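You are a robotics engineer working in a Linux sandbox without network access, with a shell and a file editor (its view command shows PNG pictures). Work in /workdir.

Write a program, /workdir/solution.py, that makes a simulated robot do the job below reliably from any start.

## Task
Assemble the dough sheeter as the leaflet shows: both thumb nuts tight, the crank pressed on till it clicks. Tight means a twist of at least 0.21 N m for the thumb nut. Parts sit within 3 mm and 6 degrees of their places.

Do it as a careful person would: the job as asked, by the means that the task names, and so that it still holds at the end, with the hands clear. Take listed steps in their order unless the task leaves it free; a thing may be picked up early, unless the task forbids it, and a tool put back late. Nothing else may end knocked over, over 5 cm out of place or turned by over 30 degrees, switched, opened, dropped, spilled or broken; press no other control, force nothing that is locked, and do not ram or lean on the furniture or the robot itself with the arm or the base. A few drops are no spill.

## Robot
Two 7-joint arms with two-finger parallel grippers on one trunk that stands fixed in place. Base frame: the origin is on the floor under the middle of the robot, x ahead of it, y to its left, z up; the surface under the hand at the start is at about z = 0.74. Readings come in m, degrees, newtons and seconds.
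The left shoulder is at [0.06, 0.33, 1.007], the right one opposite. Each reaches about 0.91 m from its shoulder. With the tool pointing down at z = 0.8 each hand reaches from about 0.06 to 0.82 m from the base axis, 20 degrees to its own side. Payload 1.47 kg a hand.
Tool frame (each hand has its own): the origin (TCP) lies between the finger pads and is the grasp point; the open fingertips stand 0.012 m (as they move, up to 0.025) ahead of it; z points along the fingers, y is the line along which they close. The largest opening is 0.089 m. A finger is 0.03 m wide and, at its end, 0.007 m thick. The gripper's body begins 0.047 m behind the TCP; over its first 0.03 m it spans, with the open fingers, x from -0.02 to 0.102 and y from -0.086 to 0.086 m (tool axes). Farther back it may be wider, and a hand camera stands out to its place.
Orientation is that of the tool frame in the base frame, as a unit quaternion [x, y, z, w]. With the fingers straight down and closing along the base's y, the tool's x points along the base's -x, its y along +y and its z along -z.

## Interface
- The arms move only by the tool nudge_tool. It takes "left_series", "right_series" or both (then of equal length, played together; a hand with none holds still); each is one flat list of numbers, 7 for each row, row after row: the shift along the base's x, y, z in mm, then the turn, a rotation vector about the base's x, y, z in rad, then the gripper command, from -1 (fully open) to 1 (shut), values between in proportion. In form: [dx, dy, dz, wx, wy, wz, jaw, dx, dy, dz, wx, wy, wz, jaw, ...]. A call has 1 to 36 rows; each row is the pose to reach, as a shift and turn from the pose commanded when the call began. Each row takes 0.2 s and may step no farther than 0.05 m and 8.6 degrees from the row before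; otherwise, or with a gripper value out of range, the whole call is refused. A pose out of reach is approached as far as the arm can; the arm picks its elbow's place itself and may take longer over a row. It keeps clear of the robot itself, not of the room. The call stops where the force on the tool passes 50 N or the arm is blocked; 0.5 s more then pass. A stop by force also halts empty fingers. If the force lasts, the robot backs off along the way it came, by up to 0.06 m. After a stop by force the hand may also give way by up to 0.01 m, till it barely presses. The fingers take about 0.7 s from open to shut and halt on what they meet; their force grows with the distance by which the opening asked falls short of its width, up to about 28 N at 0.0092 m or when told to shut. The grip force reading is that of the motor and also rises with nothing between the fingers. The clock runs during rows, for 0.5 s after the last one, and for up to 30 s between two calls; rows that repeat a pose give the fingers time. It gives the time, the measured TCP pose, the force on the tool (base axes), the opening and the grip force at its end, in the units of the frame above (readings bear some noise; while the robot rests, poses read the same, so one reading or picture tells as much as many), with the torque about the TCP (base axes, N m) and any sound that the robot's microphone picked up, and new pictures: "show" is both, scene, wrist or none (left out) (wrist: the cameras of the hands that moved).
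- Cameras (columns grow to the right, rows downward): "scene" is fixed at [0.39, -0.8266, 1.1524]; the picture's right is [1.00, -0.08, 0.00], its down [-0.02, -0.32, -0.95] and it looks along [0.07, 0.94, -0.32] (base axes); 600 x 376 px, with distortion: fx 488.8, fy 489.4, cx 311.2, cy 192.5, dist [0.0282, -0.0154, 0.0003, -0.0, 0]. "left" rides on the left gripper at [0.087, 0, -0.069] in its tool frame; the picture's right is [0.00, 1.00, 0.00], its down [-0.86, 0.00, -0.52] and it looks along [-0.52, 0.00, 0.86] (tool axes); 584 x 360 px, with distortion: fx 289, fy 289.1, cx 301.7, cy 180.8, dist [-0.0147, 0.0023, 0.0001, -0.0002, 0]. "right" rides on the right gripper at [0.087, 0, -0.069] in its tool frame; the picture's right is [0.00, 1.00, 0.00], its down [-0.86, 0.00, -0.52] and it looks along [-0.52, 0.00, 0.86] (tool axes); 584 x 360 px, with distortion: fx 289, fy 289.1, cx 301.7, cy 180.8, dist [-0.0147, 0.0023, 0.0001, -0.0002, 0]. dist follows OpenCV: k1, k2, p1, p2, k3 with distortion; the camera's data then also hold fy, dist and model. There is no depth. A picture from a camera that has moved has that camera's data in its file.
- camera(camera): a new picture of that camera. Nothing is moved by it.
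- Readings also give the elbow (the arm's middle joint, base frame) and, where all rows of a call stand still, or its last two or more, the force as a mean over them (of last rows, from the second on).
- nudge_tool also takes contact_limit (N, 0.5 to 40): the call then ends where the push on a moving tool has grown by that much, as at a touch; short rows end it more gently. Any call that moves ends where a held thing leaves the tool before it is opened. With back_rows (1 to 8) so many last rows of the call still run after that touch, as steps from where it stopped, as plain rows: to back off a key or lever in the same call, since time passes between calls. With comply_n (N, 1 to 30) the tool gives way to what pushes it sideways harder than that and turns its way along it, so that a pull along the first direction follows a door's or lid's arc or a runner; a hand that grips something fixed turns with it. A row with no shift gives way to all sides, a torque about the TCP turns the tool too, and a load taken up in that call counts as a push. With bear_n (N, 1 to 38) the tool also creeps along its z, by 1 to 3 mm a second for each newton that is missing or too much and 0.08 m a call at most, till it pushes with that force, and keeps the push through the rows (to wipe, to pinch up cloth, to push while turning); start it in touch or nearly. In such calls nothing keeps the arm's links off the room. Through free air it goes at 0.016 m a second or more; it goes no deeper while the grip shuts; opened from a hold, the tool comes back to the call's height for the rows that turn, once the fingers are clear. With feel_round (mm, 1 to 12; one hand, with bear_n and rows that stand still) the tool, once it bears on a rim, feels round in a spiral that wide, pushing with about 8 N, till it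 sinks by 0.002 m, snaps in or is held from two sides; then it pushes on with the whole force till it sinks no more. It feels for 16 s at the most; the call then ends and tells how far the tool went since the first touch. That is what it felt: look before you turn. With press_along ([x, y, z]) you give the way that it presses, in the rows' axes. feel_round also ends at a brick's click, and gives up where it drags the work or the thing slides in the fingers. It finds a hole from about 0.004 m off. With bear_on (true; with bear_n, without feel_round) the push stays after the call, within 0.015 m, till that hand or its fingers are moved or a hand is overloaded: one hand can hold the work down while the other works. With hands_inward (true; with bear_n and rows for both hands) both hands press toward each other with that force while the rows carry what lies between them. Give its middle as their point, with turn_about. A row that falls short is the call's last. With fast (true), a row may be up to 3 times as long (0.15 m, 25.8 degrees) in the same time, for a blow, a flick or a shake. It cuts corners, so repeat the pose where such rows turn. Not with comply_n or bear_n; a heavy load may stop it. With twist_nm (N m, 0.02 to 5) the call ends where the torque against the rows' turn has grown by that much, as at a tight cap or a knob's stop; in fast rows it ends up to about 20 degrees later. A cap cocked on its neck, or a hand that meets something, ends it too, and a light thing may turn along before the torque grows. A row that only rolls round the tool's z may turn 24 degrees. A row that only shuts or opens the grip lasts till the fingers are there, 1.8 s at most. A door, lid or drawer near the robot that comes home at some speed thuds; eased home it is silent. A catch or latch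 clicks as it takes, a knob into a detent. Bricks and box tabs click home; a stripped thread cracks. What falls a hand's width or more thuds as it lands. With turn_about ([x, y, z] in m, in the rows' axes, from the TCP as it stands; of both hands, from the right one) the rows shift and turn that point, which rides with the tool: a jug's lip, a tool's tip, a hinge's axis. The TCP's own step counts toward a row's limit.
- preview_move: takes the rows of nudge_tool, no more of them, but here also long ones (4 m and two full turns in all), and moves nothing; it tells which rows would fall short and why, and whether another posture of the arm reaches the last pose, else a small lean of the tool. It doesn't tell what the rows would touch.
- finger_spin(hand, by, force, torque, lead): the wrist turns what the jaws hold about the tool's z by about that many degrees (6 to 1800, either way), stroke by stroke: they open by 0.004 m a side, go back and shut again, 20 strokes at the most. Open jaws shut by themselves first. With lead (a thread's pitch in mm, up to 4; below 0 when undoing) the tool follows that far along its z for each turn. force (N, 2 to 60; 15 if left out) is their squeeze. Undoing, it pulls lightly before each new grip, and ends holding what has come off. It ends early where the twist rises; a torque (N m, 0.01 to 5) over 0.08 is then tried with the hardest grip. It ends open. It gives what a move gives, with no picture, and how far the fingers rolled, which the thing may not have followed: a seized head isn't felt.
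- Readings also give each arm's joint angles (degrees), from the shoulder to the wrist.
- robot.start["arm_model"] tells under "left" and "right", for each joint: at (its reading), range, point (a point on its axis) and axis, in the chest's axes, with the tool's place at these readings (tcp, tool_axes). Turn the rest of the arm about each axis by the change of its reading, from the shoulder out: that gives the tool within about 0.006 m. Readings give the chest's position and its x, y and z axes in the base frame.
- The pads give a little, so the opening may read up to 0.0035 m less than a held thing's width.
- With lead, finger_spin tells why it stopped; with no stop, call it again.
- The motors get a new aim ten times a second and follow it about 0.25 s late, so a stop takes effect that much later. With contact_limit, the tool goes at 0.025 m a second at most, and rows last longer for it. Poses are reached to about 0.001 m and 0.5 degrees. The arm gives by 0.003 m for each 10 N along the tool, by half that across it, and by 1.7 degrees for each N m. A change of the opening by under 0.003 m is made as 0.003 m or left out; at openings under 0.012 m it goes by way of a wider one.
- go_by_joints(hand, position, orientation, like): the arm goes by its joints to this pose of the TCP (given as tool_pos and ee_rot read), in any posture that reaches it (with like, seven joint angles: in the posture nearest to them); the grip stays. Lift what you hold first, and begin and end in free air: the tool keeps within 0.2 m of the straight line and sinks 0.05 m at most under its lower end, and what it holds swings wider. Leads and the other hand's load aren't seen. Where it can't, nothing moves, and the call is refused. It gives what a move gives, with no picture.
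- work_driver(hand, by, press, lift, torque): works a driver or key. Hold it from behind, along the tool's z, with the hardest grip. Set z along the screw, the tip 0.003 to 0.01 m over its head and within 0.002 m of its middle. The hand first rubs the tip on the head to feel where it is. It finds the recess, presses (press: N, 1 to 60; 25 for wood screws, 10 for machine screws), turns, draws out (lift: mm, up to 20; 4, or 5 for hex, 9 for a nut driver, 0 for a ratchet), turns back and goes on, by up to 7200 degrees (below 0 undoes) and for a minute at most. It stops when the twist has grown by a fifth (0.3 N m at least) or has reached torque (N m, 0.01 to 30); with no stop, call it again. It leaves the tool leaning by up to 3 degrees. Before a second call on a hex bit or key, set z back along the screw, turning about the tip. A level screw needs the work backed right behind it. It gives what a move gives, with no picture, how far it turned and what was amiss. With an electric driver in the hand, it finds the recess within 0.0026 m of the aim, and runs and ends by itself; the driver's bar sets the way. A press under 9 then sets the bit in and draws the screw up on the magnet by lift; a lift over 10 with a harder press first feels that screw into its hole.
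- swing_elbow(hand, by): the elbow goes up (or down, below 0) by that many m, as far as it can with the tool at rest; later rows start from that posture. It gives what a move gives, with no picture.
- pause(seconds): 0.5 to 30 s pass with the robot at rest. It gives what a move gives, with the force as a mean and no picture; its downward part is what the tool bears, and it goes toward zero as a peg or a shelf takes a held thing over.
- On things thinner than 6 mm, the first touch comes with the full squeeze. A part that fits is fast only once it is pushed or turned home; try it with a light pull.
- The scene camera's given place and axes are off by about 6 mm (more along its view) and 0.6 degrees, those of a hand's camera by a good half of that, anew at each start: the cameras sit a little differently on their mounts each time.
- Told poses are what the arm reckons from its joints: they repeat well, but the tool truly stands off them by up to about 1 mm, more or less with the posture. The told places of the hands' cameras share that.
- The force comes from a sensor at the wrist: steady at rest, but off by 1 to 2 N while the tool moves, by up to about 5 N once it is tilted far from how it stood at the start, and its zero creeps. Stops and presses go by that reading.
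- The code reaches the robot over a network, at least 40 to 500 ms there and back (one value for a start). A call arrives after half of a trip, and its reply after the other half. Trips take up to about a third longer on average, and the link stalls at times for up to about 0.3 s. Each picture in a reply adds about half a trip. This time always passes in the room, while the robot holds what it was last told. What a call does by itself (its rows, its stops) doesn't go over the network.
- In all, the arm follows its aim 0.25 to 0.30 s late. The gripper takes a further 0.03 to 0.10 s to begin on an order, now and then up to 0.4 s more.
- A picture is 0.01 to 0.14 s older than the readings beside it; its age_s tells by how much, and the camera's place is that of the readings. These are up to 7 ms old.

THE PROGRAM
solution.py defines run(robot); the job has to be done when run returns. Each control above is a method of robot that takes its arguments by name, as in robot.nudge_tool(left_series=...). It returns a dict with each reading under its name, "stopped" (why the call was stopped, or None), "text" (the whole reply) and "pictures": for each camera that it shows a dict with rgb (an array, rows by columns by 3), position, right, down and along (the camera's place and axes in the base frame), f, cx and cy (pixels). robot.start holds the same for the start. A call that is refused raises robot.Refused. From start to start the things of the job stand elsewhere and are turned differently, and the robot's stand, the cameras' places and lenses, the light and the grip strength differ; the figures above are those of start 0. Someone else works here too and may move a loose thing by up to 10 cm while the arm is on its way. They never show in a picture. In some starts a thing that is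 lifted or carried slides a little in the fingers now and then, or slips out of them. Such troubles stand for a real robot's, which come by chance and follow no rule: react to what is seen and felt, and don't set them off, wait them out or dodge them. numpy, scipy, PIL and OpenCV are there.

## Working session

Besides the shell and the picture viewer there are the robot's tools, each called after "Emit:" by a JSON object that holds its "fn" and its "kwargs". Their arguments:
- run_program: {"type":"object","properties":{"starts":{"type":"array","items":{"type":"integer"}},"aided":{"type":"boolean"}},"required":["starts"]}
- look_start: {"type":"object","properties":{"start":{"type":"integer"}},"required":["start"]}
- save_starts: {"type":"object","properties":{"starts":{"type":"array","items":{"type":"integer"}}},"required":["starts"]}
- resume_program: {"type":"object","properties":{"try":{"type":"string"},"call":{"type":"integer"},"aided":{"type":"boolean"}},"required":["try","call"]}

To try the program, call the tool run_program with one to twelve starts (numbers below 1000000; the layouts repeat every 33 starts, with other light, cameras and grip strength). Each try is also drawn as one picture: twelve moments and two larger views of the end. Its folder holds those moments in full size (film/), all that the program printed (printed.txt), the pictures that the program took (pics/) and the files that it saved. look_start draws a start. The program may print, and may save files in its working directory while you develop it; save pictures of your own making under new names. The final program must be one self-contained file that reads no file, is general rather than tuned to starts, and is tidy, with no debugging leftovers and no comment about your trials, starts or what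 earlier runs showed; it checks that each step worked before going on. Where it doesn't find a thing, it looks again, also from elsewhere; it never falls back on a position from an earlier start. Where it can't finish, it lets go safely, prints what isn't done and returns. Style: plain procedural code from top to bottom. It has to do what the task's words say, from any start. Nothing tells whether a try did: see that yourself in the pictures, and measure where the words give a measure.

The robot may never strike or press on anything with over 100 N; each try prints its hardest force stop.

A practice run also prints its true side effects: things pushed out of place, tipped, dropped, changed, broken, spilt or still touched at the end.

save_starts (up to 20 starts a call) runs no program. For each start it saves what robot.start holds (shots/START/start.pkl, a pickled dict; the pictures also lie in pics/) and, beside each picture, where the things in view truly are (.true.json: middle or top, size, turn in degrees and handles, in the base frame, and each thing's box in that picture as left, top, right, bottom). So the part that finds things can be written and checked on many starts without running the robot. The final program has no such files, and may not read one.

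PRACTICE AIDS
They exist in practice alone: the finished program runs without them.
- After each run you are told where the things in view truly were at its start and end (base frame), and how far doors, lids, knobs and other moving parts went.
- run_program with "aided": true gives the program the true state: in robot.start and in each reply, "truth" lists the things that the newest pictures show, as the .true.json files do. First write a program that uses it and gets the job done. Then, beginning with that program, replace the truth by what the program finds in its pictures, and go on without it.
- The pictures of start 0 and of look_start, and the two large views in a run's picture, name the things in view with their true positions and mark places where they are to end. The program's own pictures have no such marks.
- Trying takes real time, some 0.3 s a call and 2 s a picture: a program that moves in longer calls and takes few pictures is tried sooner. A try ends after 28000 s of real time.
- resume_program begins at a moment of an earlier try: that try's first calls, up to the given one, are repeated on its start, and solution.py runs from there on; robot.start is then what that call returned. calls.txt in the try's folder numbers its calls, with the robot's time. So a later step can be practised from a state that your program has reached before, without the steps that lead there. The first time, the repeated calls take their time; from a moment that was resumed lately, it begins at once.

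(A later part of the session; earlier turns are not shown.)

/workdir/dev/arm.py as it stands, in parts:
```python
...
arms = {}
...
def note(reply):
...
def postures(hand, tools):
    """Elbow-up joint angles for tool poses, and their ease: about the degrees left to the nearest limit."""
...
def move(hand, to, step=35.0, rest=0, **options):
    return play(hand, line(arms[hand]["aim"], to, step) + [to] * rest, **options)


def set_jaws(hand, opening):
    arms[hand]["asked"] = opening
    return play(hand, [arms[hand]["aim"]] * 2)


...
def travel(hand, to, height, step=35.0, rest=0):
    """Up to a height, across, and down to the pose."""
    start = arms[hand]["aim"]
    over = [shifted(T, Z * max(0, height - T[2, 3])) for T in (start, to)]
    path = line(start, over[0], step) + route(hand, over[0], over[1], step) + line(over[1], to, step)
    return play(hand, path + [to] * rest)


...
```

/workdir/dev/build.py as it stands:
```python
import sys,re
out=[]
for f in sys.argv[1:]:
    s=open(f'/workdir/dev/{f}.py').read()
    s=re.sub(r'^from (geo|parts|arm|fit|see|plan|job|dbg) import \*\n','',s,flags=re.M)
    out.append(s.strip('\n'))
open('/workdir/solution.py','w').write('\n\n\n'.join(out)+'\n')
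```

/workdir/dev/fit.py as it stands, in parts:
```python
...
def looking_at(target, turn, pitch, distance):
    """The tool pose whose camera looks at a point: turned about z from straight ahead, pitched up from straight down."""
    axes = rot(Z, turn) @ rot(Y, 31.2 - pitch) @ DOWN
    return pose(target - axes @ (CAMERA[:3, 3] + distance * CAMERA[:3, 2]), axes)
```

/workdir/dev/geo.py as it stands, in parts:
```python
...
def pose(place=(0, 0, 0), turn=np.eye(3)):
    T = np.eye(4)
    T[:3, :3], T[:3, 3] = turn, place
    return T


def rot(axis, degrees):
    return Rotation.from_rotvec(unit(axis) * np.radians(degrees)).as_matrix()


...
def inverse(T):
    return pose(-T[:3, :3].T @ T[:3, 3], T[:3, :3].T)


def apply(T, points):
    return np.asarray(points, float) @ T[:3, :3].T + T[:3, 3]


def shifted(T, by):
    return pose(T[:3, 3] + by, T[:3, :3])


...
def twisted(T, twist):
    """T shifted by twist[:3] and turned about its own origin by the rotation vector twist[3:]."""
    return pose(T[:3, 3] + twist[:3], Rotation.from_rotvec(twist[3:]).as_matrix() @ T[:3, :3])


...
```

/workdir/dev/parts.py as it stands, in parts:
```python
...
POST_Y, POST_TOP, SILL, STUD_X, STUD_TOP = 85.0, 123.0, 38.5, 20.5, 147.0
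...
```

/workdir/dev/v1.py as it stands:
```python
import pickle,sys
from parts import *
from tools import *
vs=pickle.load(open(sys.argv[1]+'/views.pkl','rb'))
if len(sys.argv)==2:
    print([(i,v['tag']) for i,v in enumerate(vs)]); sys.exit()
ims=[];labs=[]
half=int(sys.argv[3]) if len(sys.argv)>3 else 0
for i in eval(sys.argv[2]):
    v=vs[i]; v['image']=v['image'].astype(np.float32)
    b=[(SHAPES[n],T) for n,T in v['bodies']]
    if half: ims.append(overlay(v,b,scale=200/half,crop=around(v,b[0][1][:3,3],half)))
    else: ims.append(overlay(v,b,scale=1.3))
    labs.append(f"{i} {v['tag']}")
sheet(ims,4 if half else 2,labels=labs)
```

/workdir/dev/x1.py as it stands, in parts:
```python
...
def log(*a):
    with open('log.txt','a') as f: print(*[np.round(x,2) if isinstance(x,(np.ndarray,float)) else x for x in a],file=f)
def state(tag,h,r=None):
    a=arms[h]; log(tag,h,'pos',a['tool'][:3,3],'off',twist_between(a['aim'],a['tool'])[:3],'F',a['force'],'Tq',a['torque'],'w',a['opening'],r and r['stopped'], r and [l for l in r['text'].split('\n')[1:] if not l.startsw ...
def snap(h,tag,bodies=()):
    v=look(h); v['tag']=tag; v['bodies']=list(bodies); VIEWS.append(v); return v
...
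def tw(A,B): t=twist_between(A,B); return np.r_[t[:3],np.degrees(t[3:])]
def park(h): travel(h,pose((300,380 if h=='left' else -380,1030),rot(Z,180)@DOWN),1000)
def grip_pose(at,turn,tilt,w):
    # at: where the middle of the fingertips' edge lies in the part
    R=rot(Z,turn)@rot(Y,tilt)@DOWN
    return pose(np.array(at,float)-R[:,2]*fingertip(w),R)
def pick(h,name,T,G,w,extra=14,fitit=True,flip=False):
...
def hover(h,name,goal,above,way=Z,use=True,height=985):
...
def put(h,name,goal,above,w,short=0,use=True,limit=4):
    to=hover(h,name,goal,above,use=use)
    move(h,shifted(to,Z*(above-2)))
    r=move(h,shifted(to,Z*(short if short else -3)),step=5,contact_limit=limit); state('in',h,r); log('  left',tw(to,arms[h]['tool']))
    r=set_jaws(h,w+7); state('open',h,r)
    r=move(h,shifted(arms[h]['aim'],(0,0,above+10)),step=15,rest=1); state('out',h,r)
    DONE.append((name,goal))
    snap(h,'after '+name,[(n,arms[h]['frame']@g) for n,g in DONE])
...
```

View /workdir/runs/008_start48/film.png

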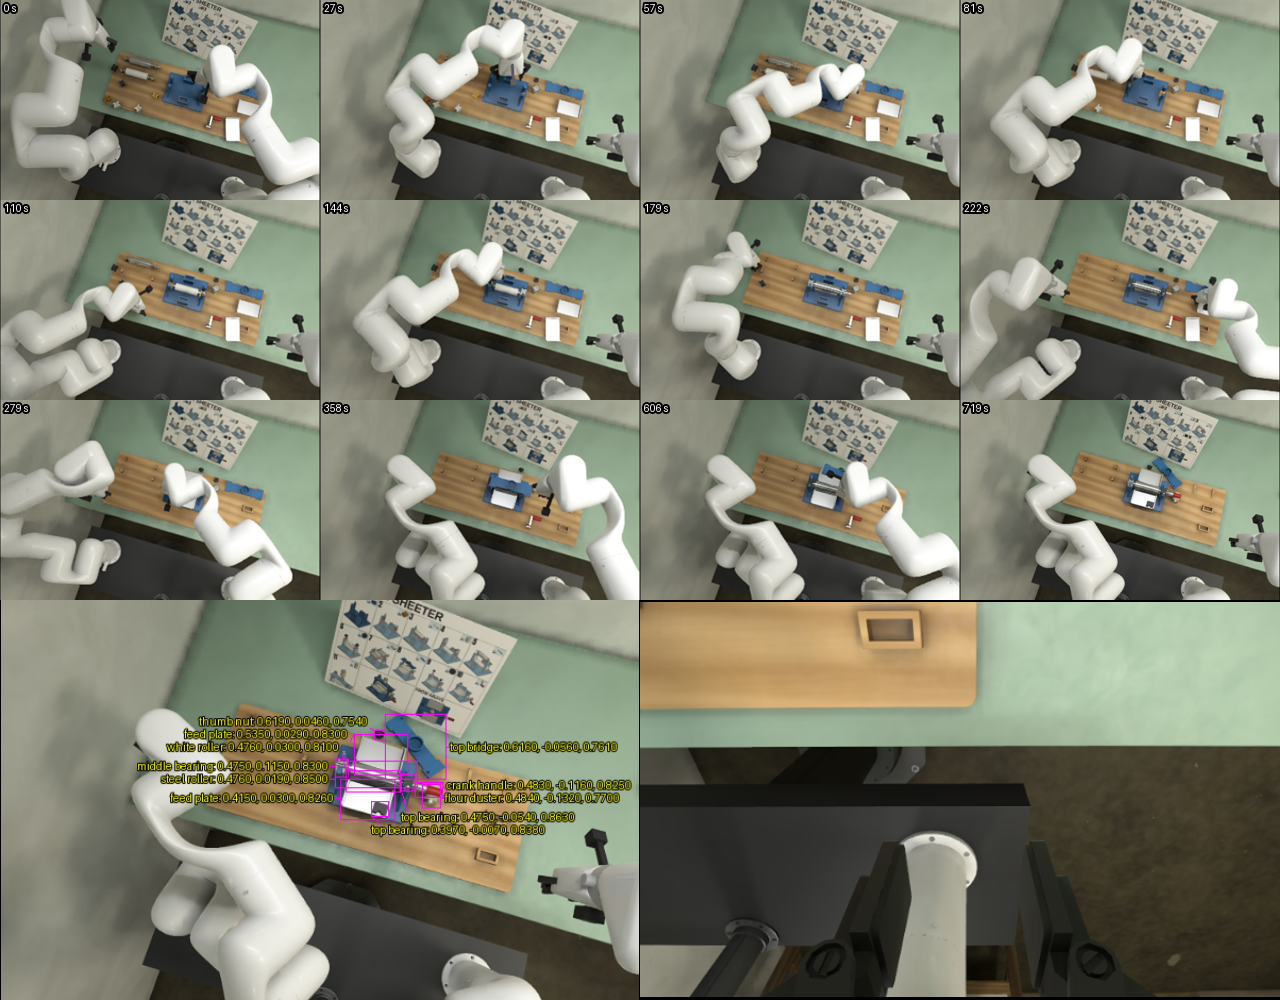

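```bash
cd /workdir/dev; python3 v1.py ../runs/008_start48 "[29,37,41,42,39,40]"; cp ../tmp/l.png ../tmp/l1.png;  python3 v1.py ../runs/008_start48 "[31,32,44,45,54,55]"
```

```text
(no output)
```

View /workdir/tmp/l1.png

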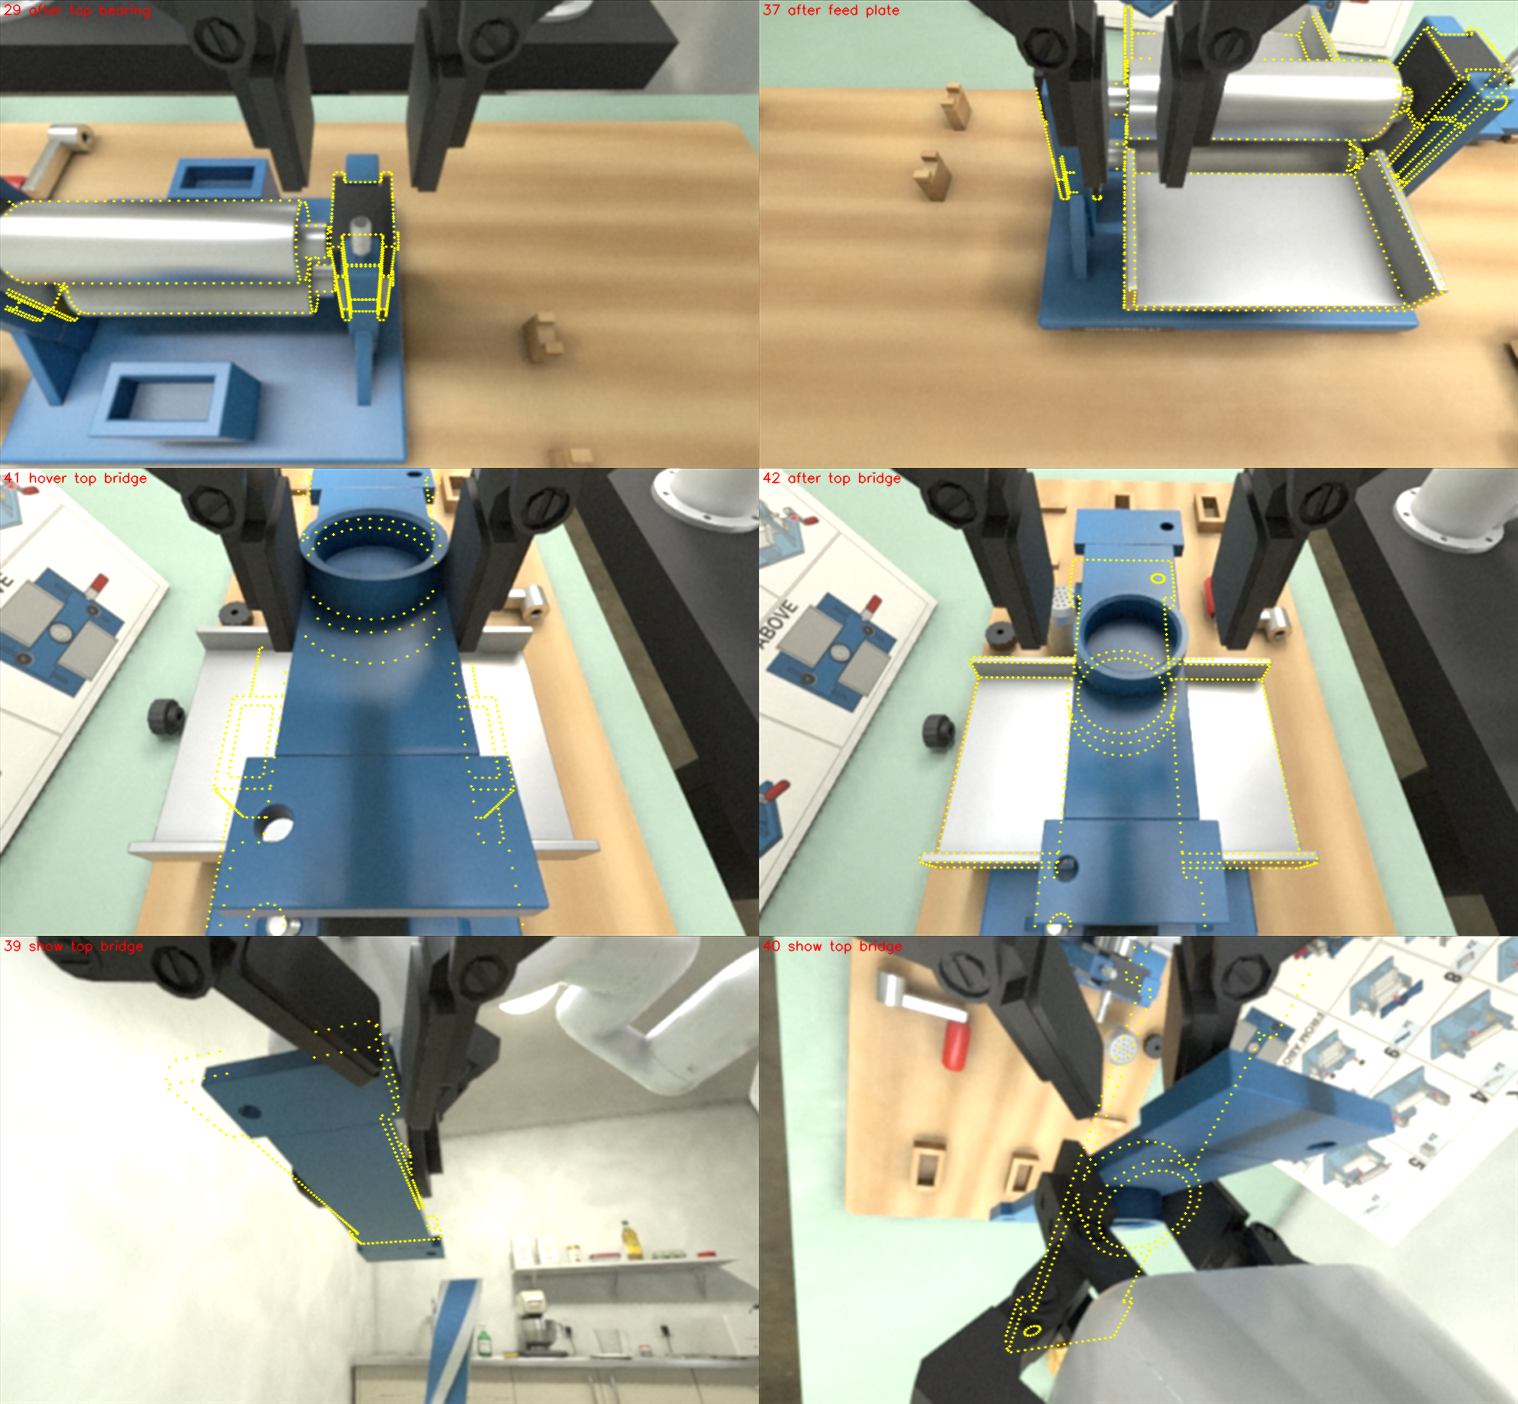

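View /workdir/tmp/l.png

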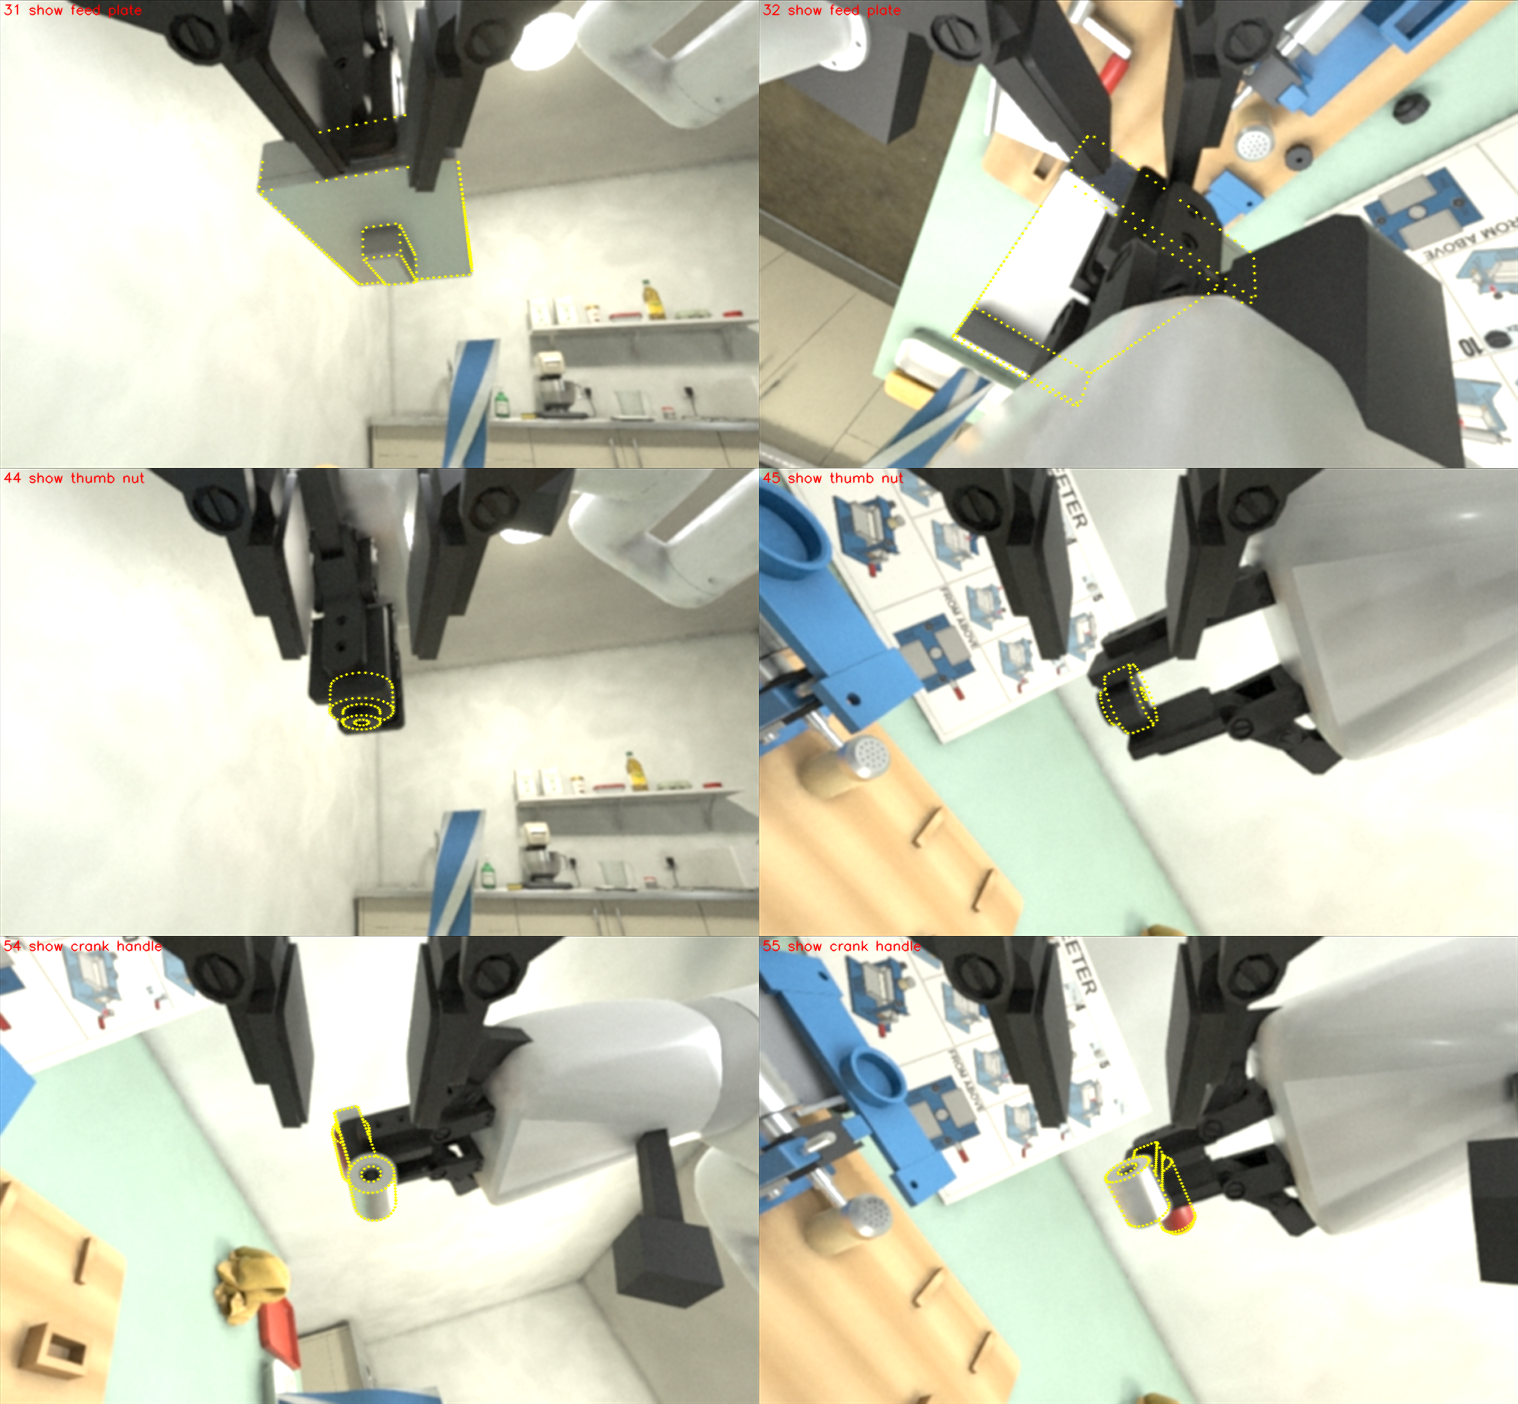

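```bash
cd /workdir/dev; sed -n '154,162p' ../runs/008_start48/log.txt | sed 's/; the commanded pose[^[]*//' | cut -c1-260; python3 v1.py ../runs/008_start48 "[56,57,58,59,63,65]"
```

```text
crank in right pos [ 502.1 -106.3  868. ] off [0. 0. 0.] F [-0.5 -0.2 -1.9] Tq [-0.06 -0.06  0.01] w 10.9 stopped in row 8 (right hand): the force on the tool changed by as much as was asked["stopped in row 8 (right hand): the force on the tool changed by as m
  left [ 0.21  4.53  0.32 -0.84  0.27 -0.43]
crank press right pos [502.  -95.7 868.5] off [-0.1  0.6  0.5] F [ 0.  -1.1 -1.9] Tq [ 0.02 -0.04  0.02] w 10.9 None []
  left [ 0.11 15.13  0.82 -0.96  0.15 -0.43]
crank press right pos [503.  -93.5 868. ] off [0. 0. 0.] F [ 0.  -1.6 -1.3] Tq [-0.03 -0.04  0.  ] w 10.9 stopped in row 10 (right hand): the force on the tool changed by as much as was asked["stopped in row 10 (right hand): the force on the tool changed by as
  left [ 1.11 17.33  0.32 -1.41  0.27 -0.55]
crank press right pos [503.  -93.5 868.4] off [0. 0. 0.] F [-0.2 -1.5 -2.2] Tq [-0.07 -0.09 -0.02] w 11.2 stopped in row 7 (right hand): the force on the tool changed by as much as was asked["stopped in row 7 (right hand): the force on the tool changed by as m
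  left [ 1.11 17.33  0.72 -1.18 -0.08 -0.44]
open right pos [502.4 -93.2 869.2] off [-0.6  0.3  0.8] F [-0.2  0.   0.7] Tq [-0.04 -0.02  0.  ] w 18.3 None []
```

View /workdir/tmp/l.png

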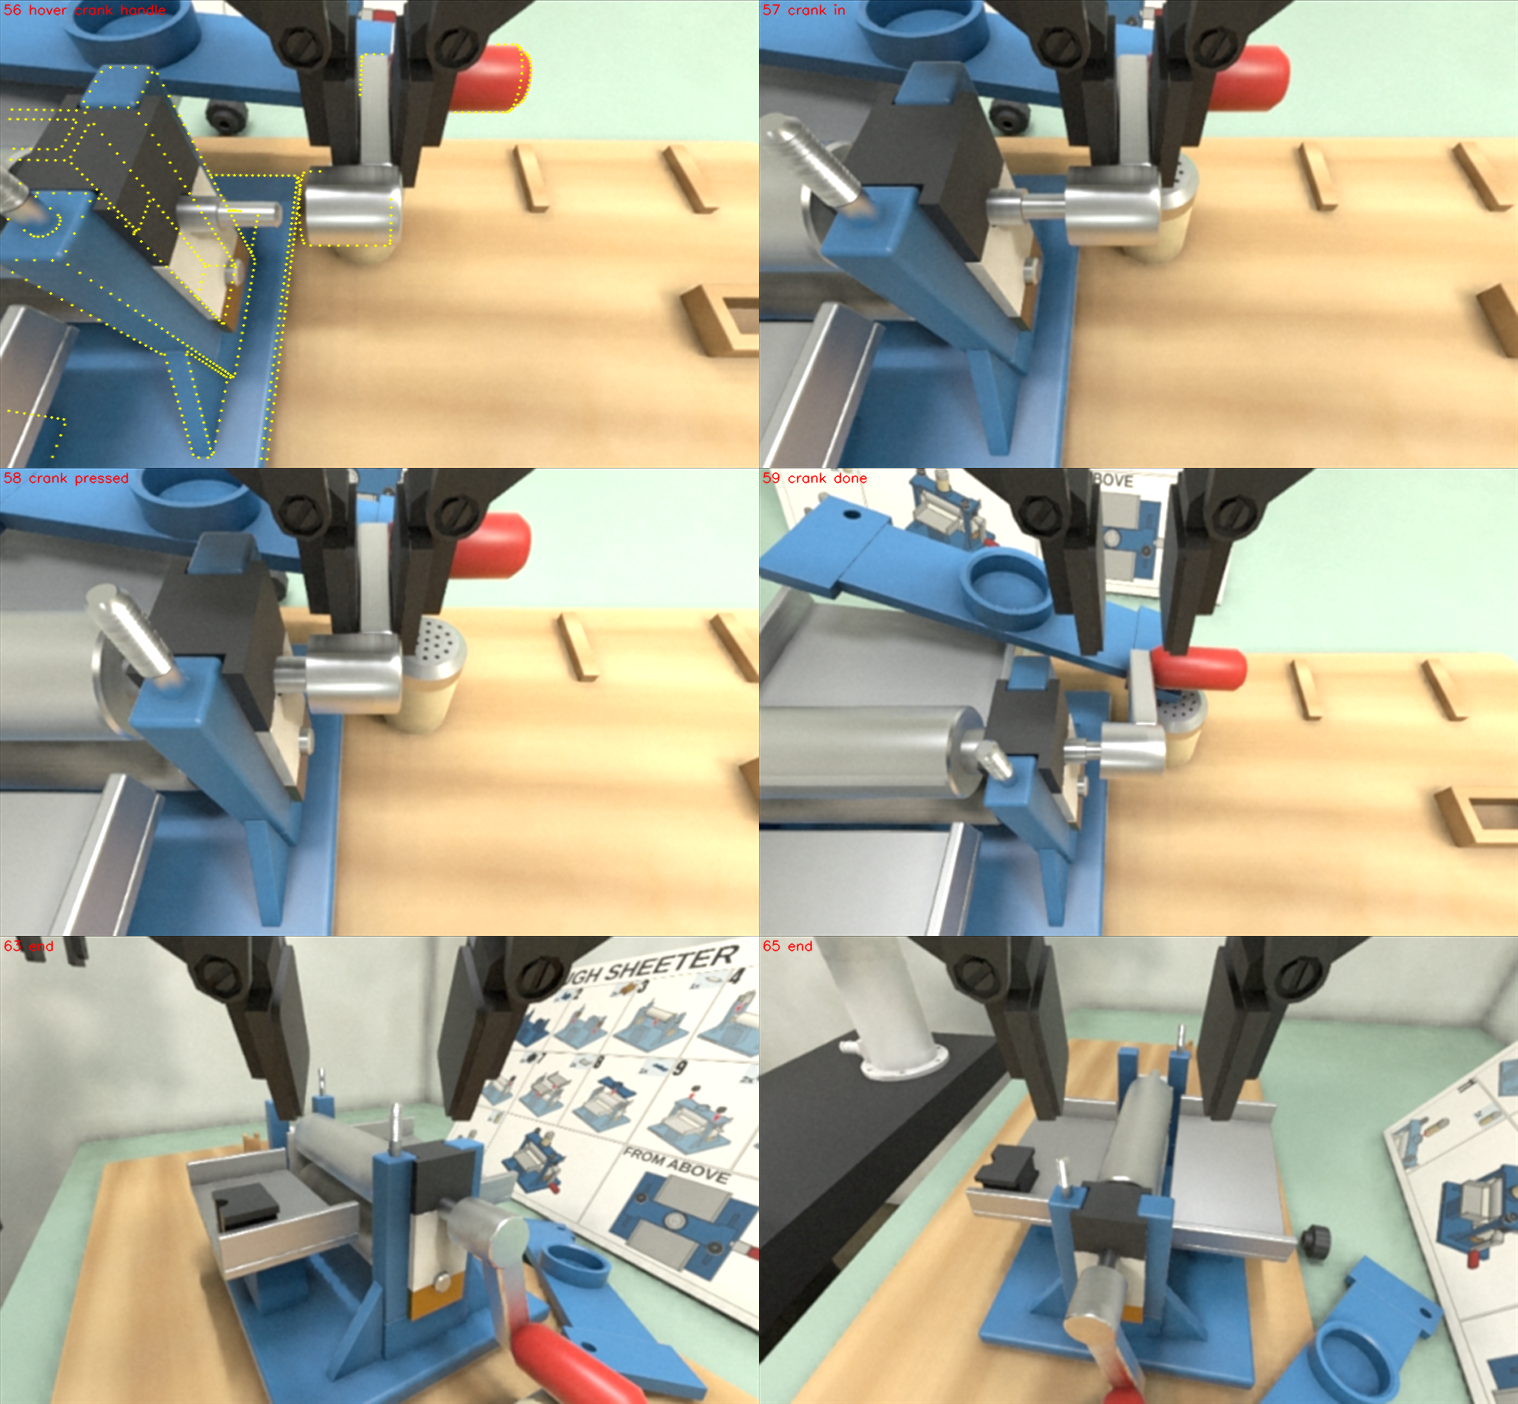

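```bash
cd /workdir/dev; grep camera ../runs/008_start48/calls.txt | sed -n 38p; head -2 ../runs/008_start48/log.txt
cat > x4.py <<'E'
def restore(robot,mounts):
    log('keys',[k for k in robot.start if not k.startswith(('left','right'))])
    for h,(m,f) in mounts.items():
        arms[h]['mount']=twisted(np.eye(4),np.r_[m[:3],np.radians(m[3:])]); arms[h]['frame']=twisted(pose((475,30,752)),np.r_[f[:3],np.radians(f[3:])])
def job(robot):
    restore(robot,MOUNTS)
    h='right'
    name='top bridge'; T=pose((568,-270,760))
    pick(h,name,T,grip_pose((0,0,1),-90,0,46),46,flip=True)
    put(h,name,pose((0,0,124.5)),32,46)
    name='thumb nut'
    pick(h,name,pose((585,-113,760.5)),grip_pose((0,0,-4),0,0,27),27)
    goal=pose((-STUD_X,-POST_Y,STUD_TOP+8.5))
    to=hover(h,name,goal,12)
    move(h,shifted(to,Z*6))
    r=move(h,shifted(to,Z*-20),step=5,contact_limit=4); state('nut in',h,r); log('  left',tw(to,arms[h]['tool']))
    snap(h,'nut on')
    for k in range(6):
        r=note(robot.finger_spin(hand=h,by=1800,force=15,torque=0.3,lead=1.0)); arms[h]['aim']=arms[h]['tool']; state('spin',h,r); log(r['text'].split('\n')[0]); log('  left',tw(to,arms[h]['tool']))
        snap(h,'spun')
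        if r['stopped']: break
    arms[h]['asked']=45
    move(h,shifted(arms[h]['aim'],(0,0,40)),step=15,rest=1); snap(h,'nut done')
    name='crank handle'; T=pose((475-150.5,30-165+11.5,752+10.5),rot(Y,-90))
    G=inverse(T)@grip_pose(apply(T,(0,-18.2,-27.5))+(0,0,-7),0,0,11)
    pick(h,name,T,G,11,extra=12)
    goal=pose((0,-121.5,98),rot(Y,-90))
    to=hover(h,name,goal,8,way=-Y)
    r=move(h,shifted(to,Y*25),step=3,contact_limit=5); state('crank in',h,r); log('  left',tw(to,arms[h]['tool']))
    snap(h,'crank in')
    for lim in (8,12,16,20,25,30,35):
        r=move(h,shifted(arms[h]['aim'],Y*12),step=1,contact_limit=lim); state('crank press',h,r); log('  left',lim,tw(to,arms[h]['tool']))
        if 'click' in r['text']: break
    snap(h,'crank pressed')
    r=set_jaws(h,20); state('open',h,r)
    move(h,shifted(arms[h]['aim'],(0,0,50)),step=15,rest=3); snap(h,'crank done')
    name='flour duster'
    pick(h,name,pose((525,-117,780.5)),grip_pose((0,0,10),-90,0,37),37)
    put(h,name,pose((0,0,132.5+28.5)),25,37)
    for turn,p in ((60,70),(0,60),(100,50)):
        travel(h,looking_at(np.array((475,0,850)),turn,p,230),1020,rest=1); snap(h,'end')
    park(h)
E
python3 - <<'E'
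import re
L=open('/workdir/runs/008_start48/log.txt').read().split('\n')[:2]
d={}
for l in L:
    a=[[float(x) for x in s.split()] for s in re.findall(r'\[(.*?)\]',l)]
    d[l.split()[0]]=a
open('/workdir/dev/m48.py','w').write('MOUNTS='+repr(d)+'\n')
E
sed -i "s/r and r\['stopped'\], r and \[l for l in r\['text'\].split('\\\\n')\[1:\] if not l.startswith(('left','right','chest'))\])/r and [l.split(';')[0].replace('the force on the tool changed by as much as was asked','TOUCH') for l in r['text'].split('\\\\n')[1:] if not l.startswith(('left','right','chest'))])/" x1.py; grep -n "def state" -A1 x1.py | cut -c150-
python3 build.py geo parts arm fit x1 m48 x4
```

```text
152 279.3 s camera
right mount [ 2.54 -1.03  1.5  -0.26 -0.07 -0.15] frame [ 0.25 -1.3   0.06 -0.03 -0.02  0.06]
left mount [-1.14  2.04  6.77 -0.14 -0.25  0.18] frame [ 0.3  -0.3   0.55  0.04 -0.01 -0.09]

l.split(';')[0].replace('the force on the tool changed by as much as was asked','TOUCH') for l in r['text'].split('\n')[1:] if not l.startswith(('left','right','chest'))])
```

Emit:
{"fn": "resume_program", "kwargs": {"try": "008_start48", "call": 152, "aided": true}}

```text
start 48: the program ran to its end; ended at 566 s after 77 calls; force stops 0; side effects: none; picture: runs/009_start48/film.png
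truly, at the start (base frame, m): bottom bearing middle [0.319, 0.425, 0.761], turned 42.0 degrees; bottom bearing middle [0.408, 0.182, 0.761], turned -13.0 degrees; middle bearing middle [0.315, 0.245, 0.772], turned 58.0 degrees; middle bearing middle [0.302, 0.36, 0.772], turned -144.0 degrees; top bearing middle [0.497, 0.444, 0.765], turned 80.0 degrees; top bearing middle [0.424, 0.374, 0.765], turned -45.0 degrees; white roller middle [0.494, 0.31, 0.779], turned 0.0 degrees; steel roller middle [0.564, 0.299, 0.779], turned 0.0 degrees; feed plate middle [0.475, -0.31, 0.772], turned -90.0 degrees; feed plate middle [0.346, -0.255, 0.77], turned 14.0 degrees; top bridge middle [0.568, -0.27, 0.77], turned -90.0 degrees; flour duster middle [0.525, -0.117, 0.78], turned 111.0 degrees; thumb nut middle [0.585, -0.113, 0.76], turned 67.0 degrees; thumb nut middle [0.622, -0.02, 0.754], turned -90.0 degrees; crank handle middle [0.353, -0.155, 0.763], turned 0.0 degrees; sheeter frame middle [0.475, 0.03, 0.825], turned -90.0 degrees
truly, at the end (base frame, m): bottom bearing middle [0.479, 0.137, 0.801], turned -82.0 degrees; top bearing middle [0.503, -0.032, 0.863], turned 98.0 degrees; top bearing middle [0.479, 0.137, 0.863], turned -82.0 degrees; white roller middle [0.491, 0.053, 0.81], turned 8.0 degrees; steel roller middle [0.493, 0.041, 0.85], turned 8.0 degrees; feed plate middle [0.549, 0.06, 0.826], turned -82.0 degrees; feed plate middle [0.432, 0.044, 0.826], turned 98.0 degrees; top bridge middle [0.491, 0.053, 0.886], turned -82.0 degrees; flour duster middle [0.466, -0.087, 0.78], turned 125.0 degrees; thumb nut middle [0.482, -0.035, 0.892], turned 43.0 degrees; thumb nut middle [0.622, -0.02, 0.754], turned -90.0 degrees; crank handle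 middle [0.51, -0.083, 0.791], turned 82.0 degrees
```

```bash
cd /workdir/dev; cat ../runs/009_start48/log.txt | cut -c1-230 | grep -v "^down\|^open"; python3 v1.py ../runs/009_start48
```

```text
keys ['stopped', 'text', 't', 'chest position', 'chest axes', 'taken', 'truth', 'pictures', 'arm_model']
pre top bridge [-0.24 -1.3  -0.57 -0.1   0.02  0.06] 0.53
shut right pos [ 567.7 -271.4  783.9] off [-0.07 -0.15  0.27] F [-1.2 -0.4  1. ] Tq [-0.03 -0.07 -0.03] w 45.9 []
lift right pos [ 567.9 -271.8  823.6] off [ 0.13 -0.55 -0.03] F [-0.1  0.  -2.4] Tq [ 0.   -0.01  0.  ] w 45.9 []
hover right pos [475.3  28.6 932.7] off [ 0.27 -0.23 -0.03] F [ 0.2  0.1 -2.6] Tq [-0.02  0.03  0.  ] w 45.9 []
inhand top bridge [-0.06 -0.4   0.57  0.04 -0.04 -0.18] 0.44
frame [ 0.17  0.07  0.01  0.   -0.   -0.01] 0.05
in right pos [475.6  28.9 900.1] off [0. 0. 0.] F [ 0.2  0.1 -1.8] Tq [-0.05  0.04 -0.01] w 45.9 ['stopped in row 7 (right hand): TOUCH']
  left [ 0.02 -0.05 -1.21  0.21  0.08  0.35]
out right pos [475.8  28.8 942. ] off [ 0.2 -0.1 -0.1] F [ 0.2 -0.3 -0.2] Tq [0.06 0.03 0.  ] w 52.4 []
pre thumb nut [ 0.06 -1.46 -0.23  0.02  0.02  0.1 ] 0.48
shut right pos [ 585.2 -114.9  780.7] off [ 0.14 -0.43 -0.38] F [-0.5 -0.1  0.2] Tq [ 0.02 -0.06  0.  ] w 27.6 []
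lift right pos [ 584.8 -115.   821.2] off [-0.26 -0.53  0.12] F [0.1 0.  0. ] Tq [ 0.    0.02 -0.01] w 27.6 []
hover right pos [454.7 -56.7 939.9] off [-0.21 -0.04 -0.13] F [ 0.  -0.3  0.1] Tq [0.04 0.   0.  ] w 27.6 []
inhand thumb nut [-0.48 -1.46  0.15  0.33  1.79 -0.01] 0.4
frame [-0.04 -0.3   0.13 -0.11 -0.06  0.02] 0.18
nut in right pos [453.9 -55.4 918.7] off [0. 0. 0.] F [-0.2 -0.4  0.6] Tq [0.06 0.06 0.  ] w 27.6 ['stopped in row 6 (right hand): TOUCH']
  left [ 0.32 -0.12 -9.73 -0.04  0.06 -0.55]
spin right pos [453.9 -56.2 914.3] off [0. 0. 0.] F [-0.2  0.   0.1] Tq [-0.01 -0.02 -0.01] w 41.8 ['fingers rolled: 1200.0', 'strokes: 7']
t: 381.8
  left [  0.32  -0.92 -14.13  -2.12   0.45  59.27]
spin right pos [454.6 -55.  910.9] off [0. 0. 0.] F [-0.1 -0.1  0.1] Tq [ 0.02  0.   -0.01] w 41.2 ['fingers rolled: 890.0', 'strokes: 6']
t: 443.9
  left [  1.02   0.28 -17.53  -2.42   0.5   68.85]
spin right pos [454.3 -54.9 910.2] off [0. 0. 0.] F [0.3 0.2 0.3] Tq [-0.03  0.06 -0.01] w 40.9 ['fingers rolled: 85.0', 'strokes: 3', 'stopped: the twist at the wrist rose to the torque asked for']
t: 466.3
  left [  0.72   0.38 -18.23  -3.93   1.38 140.45]
pre crank handle [-0.2   1.74 -0.19  0.09  0.09  0.28] 0.23
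shut right pos [ 351.9 -139.8  779.9] off [-0.01  0.05 -0.22] F [ 0.2 -0.1  0.5] Tq [ 0.    0.05 -0.01] w 10.9 []
lift right pos [ 351.8 -140.   820.4] off [-0.11 -0.15  0.28] F [-0.1  0.4 -0.7] Tq [-0.05  0.01 -0.01] w 10.9 []
hover right pos [ 502.6 -118.9  867.5] off [-0.25 -0.14 -0.21] F [ 0.4  0.  -0.9] Tq [0.   0.08 0.  ] w 10.9 []
inhand crank handle [ 0.01 -0.06  0.08  0.7   0.35 -0.19] 0.24
frame [-0.33 -0.26 -0.1   0.04  0.03 -0.  ] 0.24
crank in right pos [502.4 -94.2 867.2] off [0. 0. 0.] F [-0.5 -1.6 -1. ] Tq [-0.05 -0.03  0.12] w 11.2 ['stopped in row 11 (right hand): TOUCH']
  left [-0.03 17.15 -0.3  -0.51 -0.03  0.06]
crank press right pos [502.9 -94.3 867. ] off [0. 0. 0.] F [-0.5 -2.7 -0.8] Tq [-0.1   0.01  0.16] w 11.2 ['stopped in row 8 (right hand): TOUCH']
  left 8 [ 0.47 17.05 -0.5  -0.39  0.31  0.06]
crank press right pos [503.4 -93.6 866.9] off [0. 0. 0.] F [ 0.1 -2.5 -0.7] Tq [0.02 0.06 0.13] w 11.2 ['stopped in row 10 (right hand): TOUCH']
  left 12 [ 0.97 17.75 -0.6  -0.74  0.43  0.29]
crank press right pos [503.3 -93.7 867. ] off [0. 0. 0.] F [ 0.  -2.9 -1.1] Tq [-0.1  -0.02  0.13] w 11.2 ['stopped in row 12 (right hand): TOUCH']
  left 16 [ 0.87 17.65 -0.5  -0.62  0.08  0.29]
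crank press right pos [503.7 -93.  866.4] off [  0.4 -11.3  -0.6] F [ -2.  -19.1   2.3] Tq [-0.31  0.13  0.59] w 11.2 []
  left 20 [ 1.27 18.35 -1.1  -0.85  0.66  0.06]
crank press right pos [504.4 -79.7 866.2] off [  1.1 -10.   -0.8] F [ -1.9 -17.6   1.9] Tq [-0.29  0.07  0.59] w 11.2 []
  left 25 [ 1.97 31.65 -1.3  -0.85  0.66  0.18]
crank press right pos [504.1 -64.9 866.4] off [ 0.8 -7.2 -0.6] F [  0.1 -13.2   1.2] Tq [-0.33  0.11  0.45] w 11.2 []
  left 30 [ 1.67 46.45 -1.1  -0.85  0.43  0.06]
crank press right pos [504.6 -57.1 866.2] off [  1.3 -11.4  -0.8] F [ -1.3 -20.2   3.2] Tq [-0.32  0.21  0.66] w 11.2 []
  left 35 [ 2.17 54.25 -1.3  -0.96  0.77  0.06]
pre flour duster [ 0.47  0.19 -0.42 -0.02  0.01 -0.02] 0.05
shut right pos [ 525.6 -117.5  814.2] off [ 0.12 -0.71 -0.06] F [0.1 0.2 0.2] Tq [-0.03  0.01 -0.01] w 21.7 []
lift right pos [ 527.6 -120.6  851.2] off [ 2.12 -3.81 -3.06] F [ 4.3 -2.7 -5.9] Tq [-0.04 -0.2  -0.14] w 21.7 []
hover right pos [506.  -60.1 985.4] off [0. 0. 0.] F [-0.3  0.2  0.2] Tq [-0.03 -0.04 -0.01] w 0.0 ['stopped in row 7 (right hand): the held thing left the tool']
inhand flour duster [-0.31 -0.76 -0.08  0.54  0.28  0.09] 0.04
frame [-0.22 -0.04  0.07  0.01  0.01 -0.01] 0.03
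in right pos [475.6  28.6 943.9] off [-0.15  0.01 -0.37] F [-0.1  0.3  0.9] Tq [-0.05  0.   -0.01] w 0.0 []
  left [-0.15  0.01 -3.37  0.12  0.08 -0.16]
out right pos [475.7  28.4 979.5] off [-0.05 -0.19  0.23] F [0.2 0.2 0.4] Tq [-0.03  0.04 -0.01] w 44.0 []
[(0, 'pre top bridge'), (1, 'hover top bridge'), (2, 'after top bridge'), (3, 'pre thumb nut'), (4, 'hover thumb nut'), (5, 'nut on'), (6, 'spun'), (7, 'spun'), (8, 'spun'), (9, 'nut done'), (10, 'pre crank handle'), (11, 'hover crank handle'), (12, 'crank in'), (13, 'crank pressed'), (14, 'crank done'), (15, 'pre flour duster'), (16, 'hover flour duster'), (17, 'after flour duster'), (18, 'end'), (19, 'end'), (20, 'end')]
```

```bash
cd /workdir/dev; grep camera ../runs/009_start48/calls.txt | tail -12; cat > x5.py <<'E'
def job(robot):
    restore(robot,MOUNTS)
    h='right'; arms[h]['asked']=0; to=arms[h]['tool']
    o='left'; arms[o]['asked']=0
    B=arms[o]['frame']@grip_pose((0,100+15.5+5,116),-90,0,0)
    log('ease',postures(o,[B,B@pose(turn=rot(Z,180))]))
    B=max([B,B@pose(turn=rot(Z,180))],key=lambda T:postures(o,T)[1][0])
    travel(o,B,1000,rest=1)
    r=move(o,shifted(B,-Y*12),step=2,contact_limit=5); state('brace',o,r); log(tw(B,arms[o]['tool']))
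    snap(o,'brace')
    if HELD:
        for lim in (22,26,30,35):
            r=move(h,shifted(arms[h]['aim'],Y*16),step=1,contact_limit=lim); state('crank press',h,r); log('  left',lim,tw(to,arms[h]['tool'])); state('   brace',o)
            if 'click' in r['text']: break
            move(h,to)
        snap(h,'crank pressed')
    r=set_jaws(h,20); state('open',h,r)
    move(h,shifted(arms[h]['aim'],(0,0,50)),step=15,rest=3); snap(h,'crank done')
    note(robot.pause(seconds=5)); snap(h,'crank later')
    if not HELD:
        arms[h]['asked']=0
        P=arms[h]['frame']@grip_pose((0,-131-15.5-10,92),90,0,0)
        P=max([P,P@pose(turn=rot(Z,180))],key=lambda T:postures(h,T)[1][0])
        travel(h,P,950,rest=1); snap(h,'before push')
        r=move(h,shifted(P,Y*20),step=2,contact_limit=4); state('touch',h,r); log(tw(P,arms[h]['tool']))
        to=arms[h]['aim']
        for lim in (14,18,22,26,30,35):
            r=move(h,shifted(arms[h]['aim'],Y*16),step=1,contact_limit=lim); state('crank press',h,r); log('  left',lim,tw(to,arms[h]['tool'])); state('   brace',o)
            if 'click' in r['text']: break
            move(h,to)
        snap(h,'crank pressed')
        move(h,P); move(h,shifted(P,Z*50),rest=2); snap(h,'pushed')
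    move(o,shifted(B,Y*5)); park(o)
    name='flour duster'
    pick(h,name,pose((525,-117,780.5)),grip_pose((0,0,10),-90,0,37),37)
    put(h,name,pose((0,0,131.5+28.5)),25,37)
    for turn,p in ((60,70),(0,60),(100,50)):
        travel(h,looking_at(np.array((475,0,850)),turn,p,230),1020,rest=1); snap(h,'end')
    park(h)
E
sed -n '1,4p' x4.py > x4r.py; echo "HELD=1" > flag.py; python3 build.py geo parts arm fit x1 m48 x4r flag x5
```

```text
184 467.9 s camera
187 476.1 s camera
193 486.1 s camera
195 489.1 s camera
203 509.3 s camera
206 513.5 s camera
208 518.0 s camera
214 526.1 s camera
219 532.3 s camera
222 541.3 s camera
225 552.4 s camera
228 562.6 s camera
```

Emit:
{"fn": "resume_program", "kwargs": {"try": "009_start48", "call": 195, "aided": true}}

```text
start 48: the program ran to its end; ended at 577 s after 42 calls; force stops 0; side effects: none; picture: runs/010_start48/film.png
truly, at the start (base frame, m): bottom bearing middle [0.319, 0.425, 0.761], turned 42.0 degrees; bottom bearing middle [0.408, 0.182, 0.761], turned -13.0 degrees; middle bearing middle [0.315, 0.245, 0.772], turned 58.0 degrees; middle bearing middle [0.302, 0.36, 0.772], turned -144.0 degrees; top bearing middle [0.497, 0.444, 0.765], turned 80.0 degrees; top bearing middle [0.424, 0.374, 0.765], turned -45.0 degrees; white roller middle [0.494, 0.31, 0.779], turned 0.0 degrees; steel roller middle [0.564, 0.299, 0.779], turned 0.0 degrees; feed plate middle [0.475, -0.31, 0.772], turned -90.0 degrees; feed plate middle [0.346, -0.255, 0.77], turned 14.0 degrees; top bridge middle [0.568, -0.27, 0.77], turned -90.0 degrees; flour duster middle [0.525, -0.117, 0.78], turned 111.0 degrees; thumb nut middle [0.585, -0.113, 0.76], turned 67.0 degrees; thumb nut middle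 [0.622, -0.02, 0.754], turned -90.0 degrees; crank handle middle [0.353, -0.155, 0.763], turned 0.0 degrees; sheeter frame middle [0.475, 0.03, 0.825], turned -90.0 degrees
truly, at the end (base frame, m): white roller middle [0.477, 0.033, 0.81], turned 0.0 degrees; steel roller middle [0.476, 0.022, 0.85], turned 0.0 degrees; feed plate middle [0.535, 0.035, 0.826], turned -90.0 degrees; feed plate middle [0.417, 0.034, 0.826], turned 90.0 degrees; top bridge middle [0.476, 0.035, 0.886], turned -89.0 degrees; flour duster middle [0.479, 0.048, 0.913], turned 124.0 degrees; thumb nut middle [0.457, -0.051, 0.892], turned 32.0 degrees; thumb nut middle [0.622, -0.02, 0.754], turned -90.0 degrees; crank handle middle [0.354, -0.151, 0.763], turned 0.0 degrees; sheeter frame middle [0.476, 0.034, 0.825], turned -90.0 degrees; sheeter board middle [0.451, 0.034, 0.76], turned -90.0 degrees; leaflet middle [0.795, 0.019, 0.873], turned -99.0 degrees
```

```bash
cd /workdir/dev; cat ../runs/010_start48/log.txt | cut -c1-230 | grep -v "^down"; python3 v1.py ../runs/010_start48; echo "HELD=0" > flag.py; python3 build.py geo parts arm fit x1 m48 x4r flag x5
```

```text
keys ['stopped', 'text', 't', 'chest position', 'chest axes', 'taken', 'truth', 'pictures', 'arm_model']
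ease (array([[ 2.34043288e+01,  2.07301430e+00,  0.00000000e+00,
         1.27449808e+02, -5.17594580e-02,  5.04878495e+01,
         1.13346821e+02],
       [ 2.34220207e+01,  2.07793342e+00,  0.00000000e+00,
         1.27443913e+02, -5.17515994e-02,  5.04888473e+01,
        -6.66354925e+01]]), array([40.55019249, 40.55608721]))
brace left pos [430.6 199.6 992.2] off [0. 0. 0.] F [-0.1  0.4  0.2] Tq [-0.07 -0.01  0.  ] w 0.0 []
[-44.86  49.5   99.31  -0.77  -0.24  21.44]
crank press right pos [502.4 -84.1 884.8] off [0. 0. 0.] F [ 0.4 -2.5  0.9] Tq [ 0.01  0.02 -0.01] w 0.0 ['stopped in row 14 (right hand): TOUCH']
  left 22 [ 0.5   2.4   0.2  -0.   -0.   -0.41]
   brace left pos [430.3 200.1 992.7] off [-0.3  0.5  0.5] F [-0.1 -0.1  0.3] Tq [ 0.   -0.02  0.  ] w 0.0 None
crank press right pos [504.6 -80.6 884.4] off [  2.7 -10.1  -0.2] F [ -2.  -21.9   5.8] Tq [0.1  0.01 0.08] w 0.0 []
  left 26 [ 2.7   5.9  -0.2  -0.06  0.1  -0.51]
   brace left pos [430.1 199.8 992.8] off [-0.5  0.2  0.6] F [-0.1  0.   0.4] Tq [ 0.   -0.02  0.  ] w 0.0 None
crank press right pos [502.7 -79.5 884.5] off [ 0.8 -9.  -0.1] F [ -5.3 -19.9   5.8] Tq [-0.03  0.    0.07] w 0.0 []
  left 30 [ 0.8   7.   -0.1  -0.11  0.2  -0.36]
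   brace left pos [430.1 199.8 992.8] off [-0.5  0.2  0.6] F [-0.1 -0.3  0. ] Tq [ 0.05 -0.01 -0.01] w 0.0 None
crank press right pos [502.  -79.5 884.6] off [ 0.1 -9.   0. ] F [ -5.9 -20.8   6.5] Tq [0.03 0.03 0.08] w 0.0 []
  left 35 [ 0.1   7.    0.   -0.11  0.2  -0.26]
   brace left pos [430.  199.8 992.8] off [-0.6  0.2  0.6] F [ 0.  -0.2  0.6] Tq [ 0.04 -0.01  0.  ] w 0.0 None
open right pos [501.7 -86.1 884.6] off [-0.2  0.4  0. ] F [ 1.5 -1.6  0.3] Tq [-0.04  0.07 -0.02] w 19.5 []
pre flour duster [ 1.18  1.8  -0.78 -0.1  -0.07 -0.12] 0.27
shut right pos [ 525.3 -114.2  813.9] off [-0.84  0.94 -0.  ] F [0.1 0.3 0.6] Tq [-0.05  0.01 -0.01] w 36.9 []
lift right pos [ 525.9 -114.6  853.7] off [-0.24  0.54 -0.2 ] F [ 0.1 -0.1 -0.4] Tq [ 0.02  0.03 -0.01] w 36.9 []
hover right pos [474.4  28.7 968.5] off [ 0.06 -1.04 -2.54] F [ 0.6 -2.5 -3.8] Tq [-0.09  0.06 -0.06] w 36.9 []
inhand flour duster [ 0.63 -1.46 -0.15  0.09  0.31 -0.53] 0.54
frame [ 0.26  0.14 -0.02  0.    0.01  0.03] 0.05
in right pos [475.1  31.  958.8] off [0. 0. 0.] F [ 0.1 -0.3  0.7] Tq [0.04 0.03 0.  ] w 36.9 ['stopped in row 4 (right hand): TOUCH']
  left [-0.94  1.57 12.93 -0.08 -0.28  0.  ]
open right pos [475.5  30.4 958.6] off [ 0.4 -0.6 -0.2] F [-0.1 -0.1  0.2] Tq [0.01 0.   0.  ] w 43.7 []
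out right pos [474.5  26.6 984.9] off [-0.6 -4.4 -8.9] F [  0.9  -2.4 -16.6] Tq [-1.31  0.09 -0.07] w 43.7 []
[(0, 'brace'), (1, 'crank pressed'), (2, 'crank done'), (3, 'crank later'), (4, 'pre flour duster'), (5, 'hover flour duster'), (6, 'after flour duster'), (7, 'end'), (8, 'end'), (9, 'end')]
```

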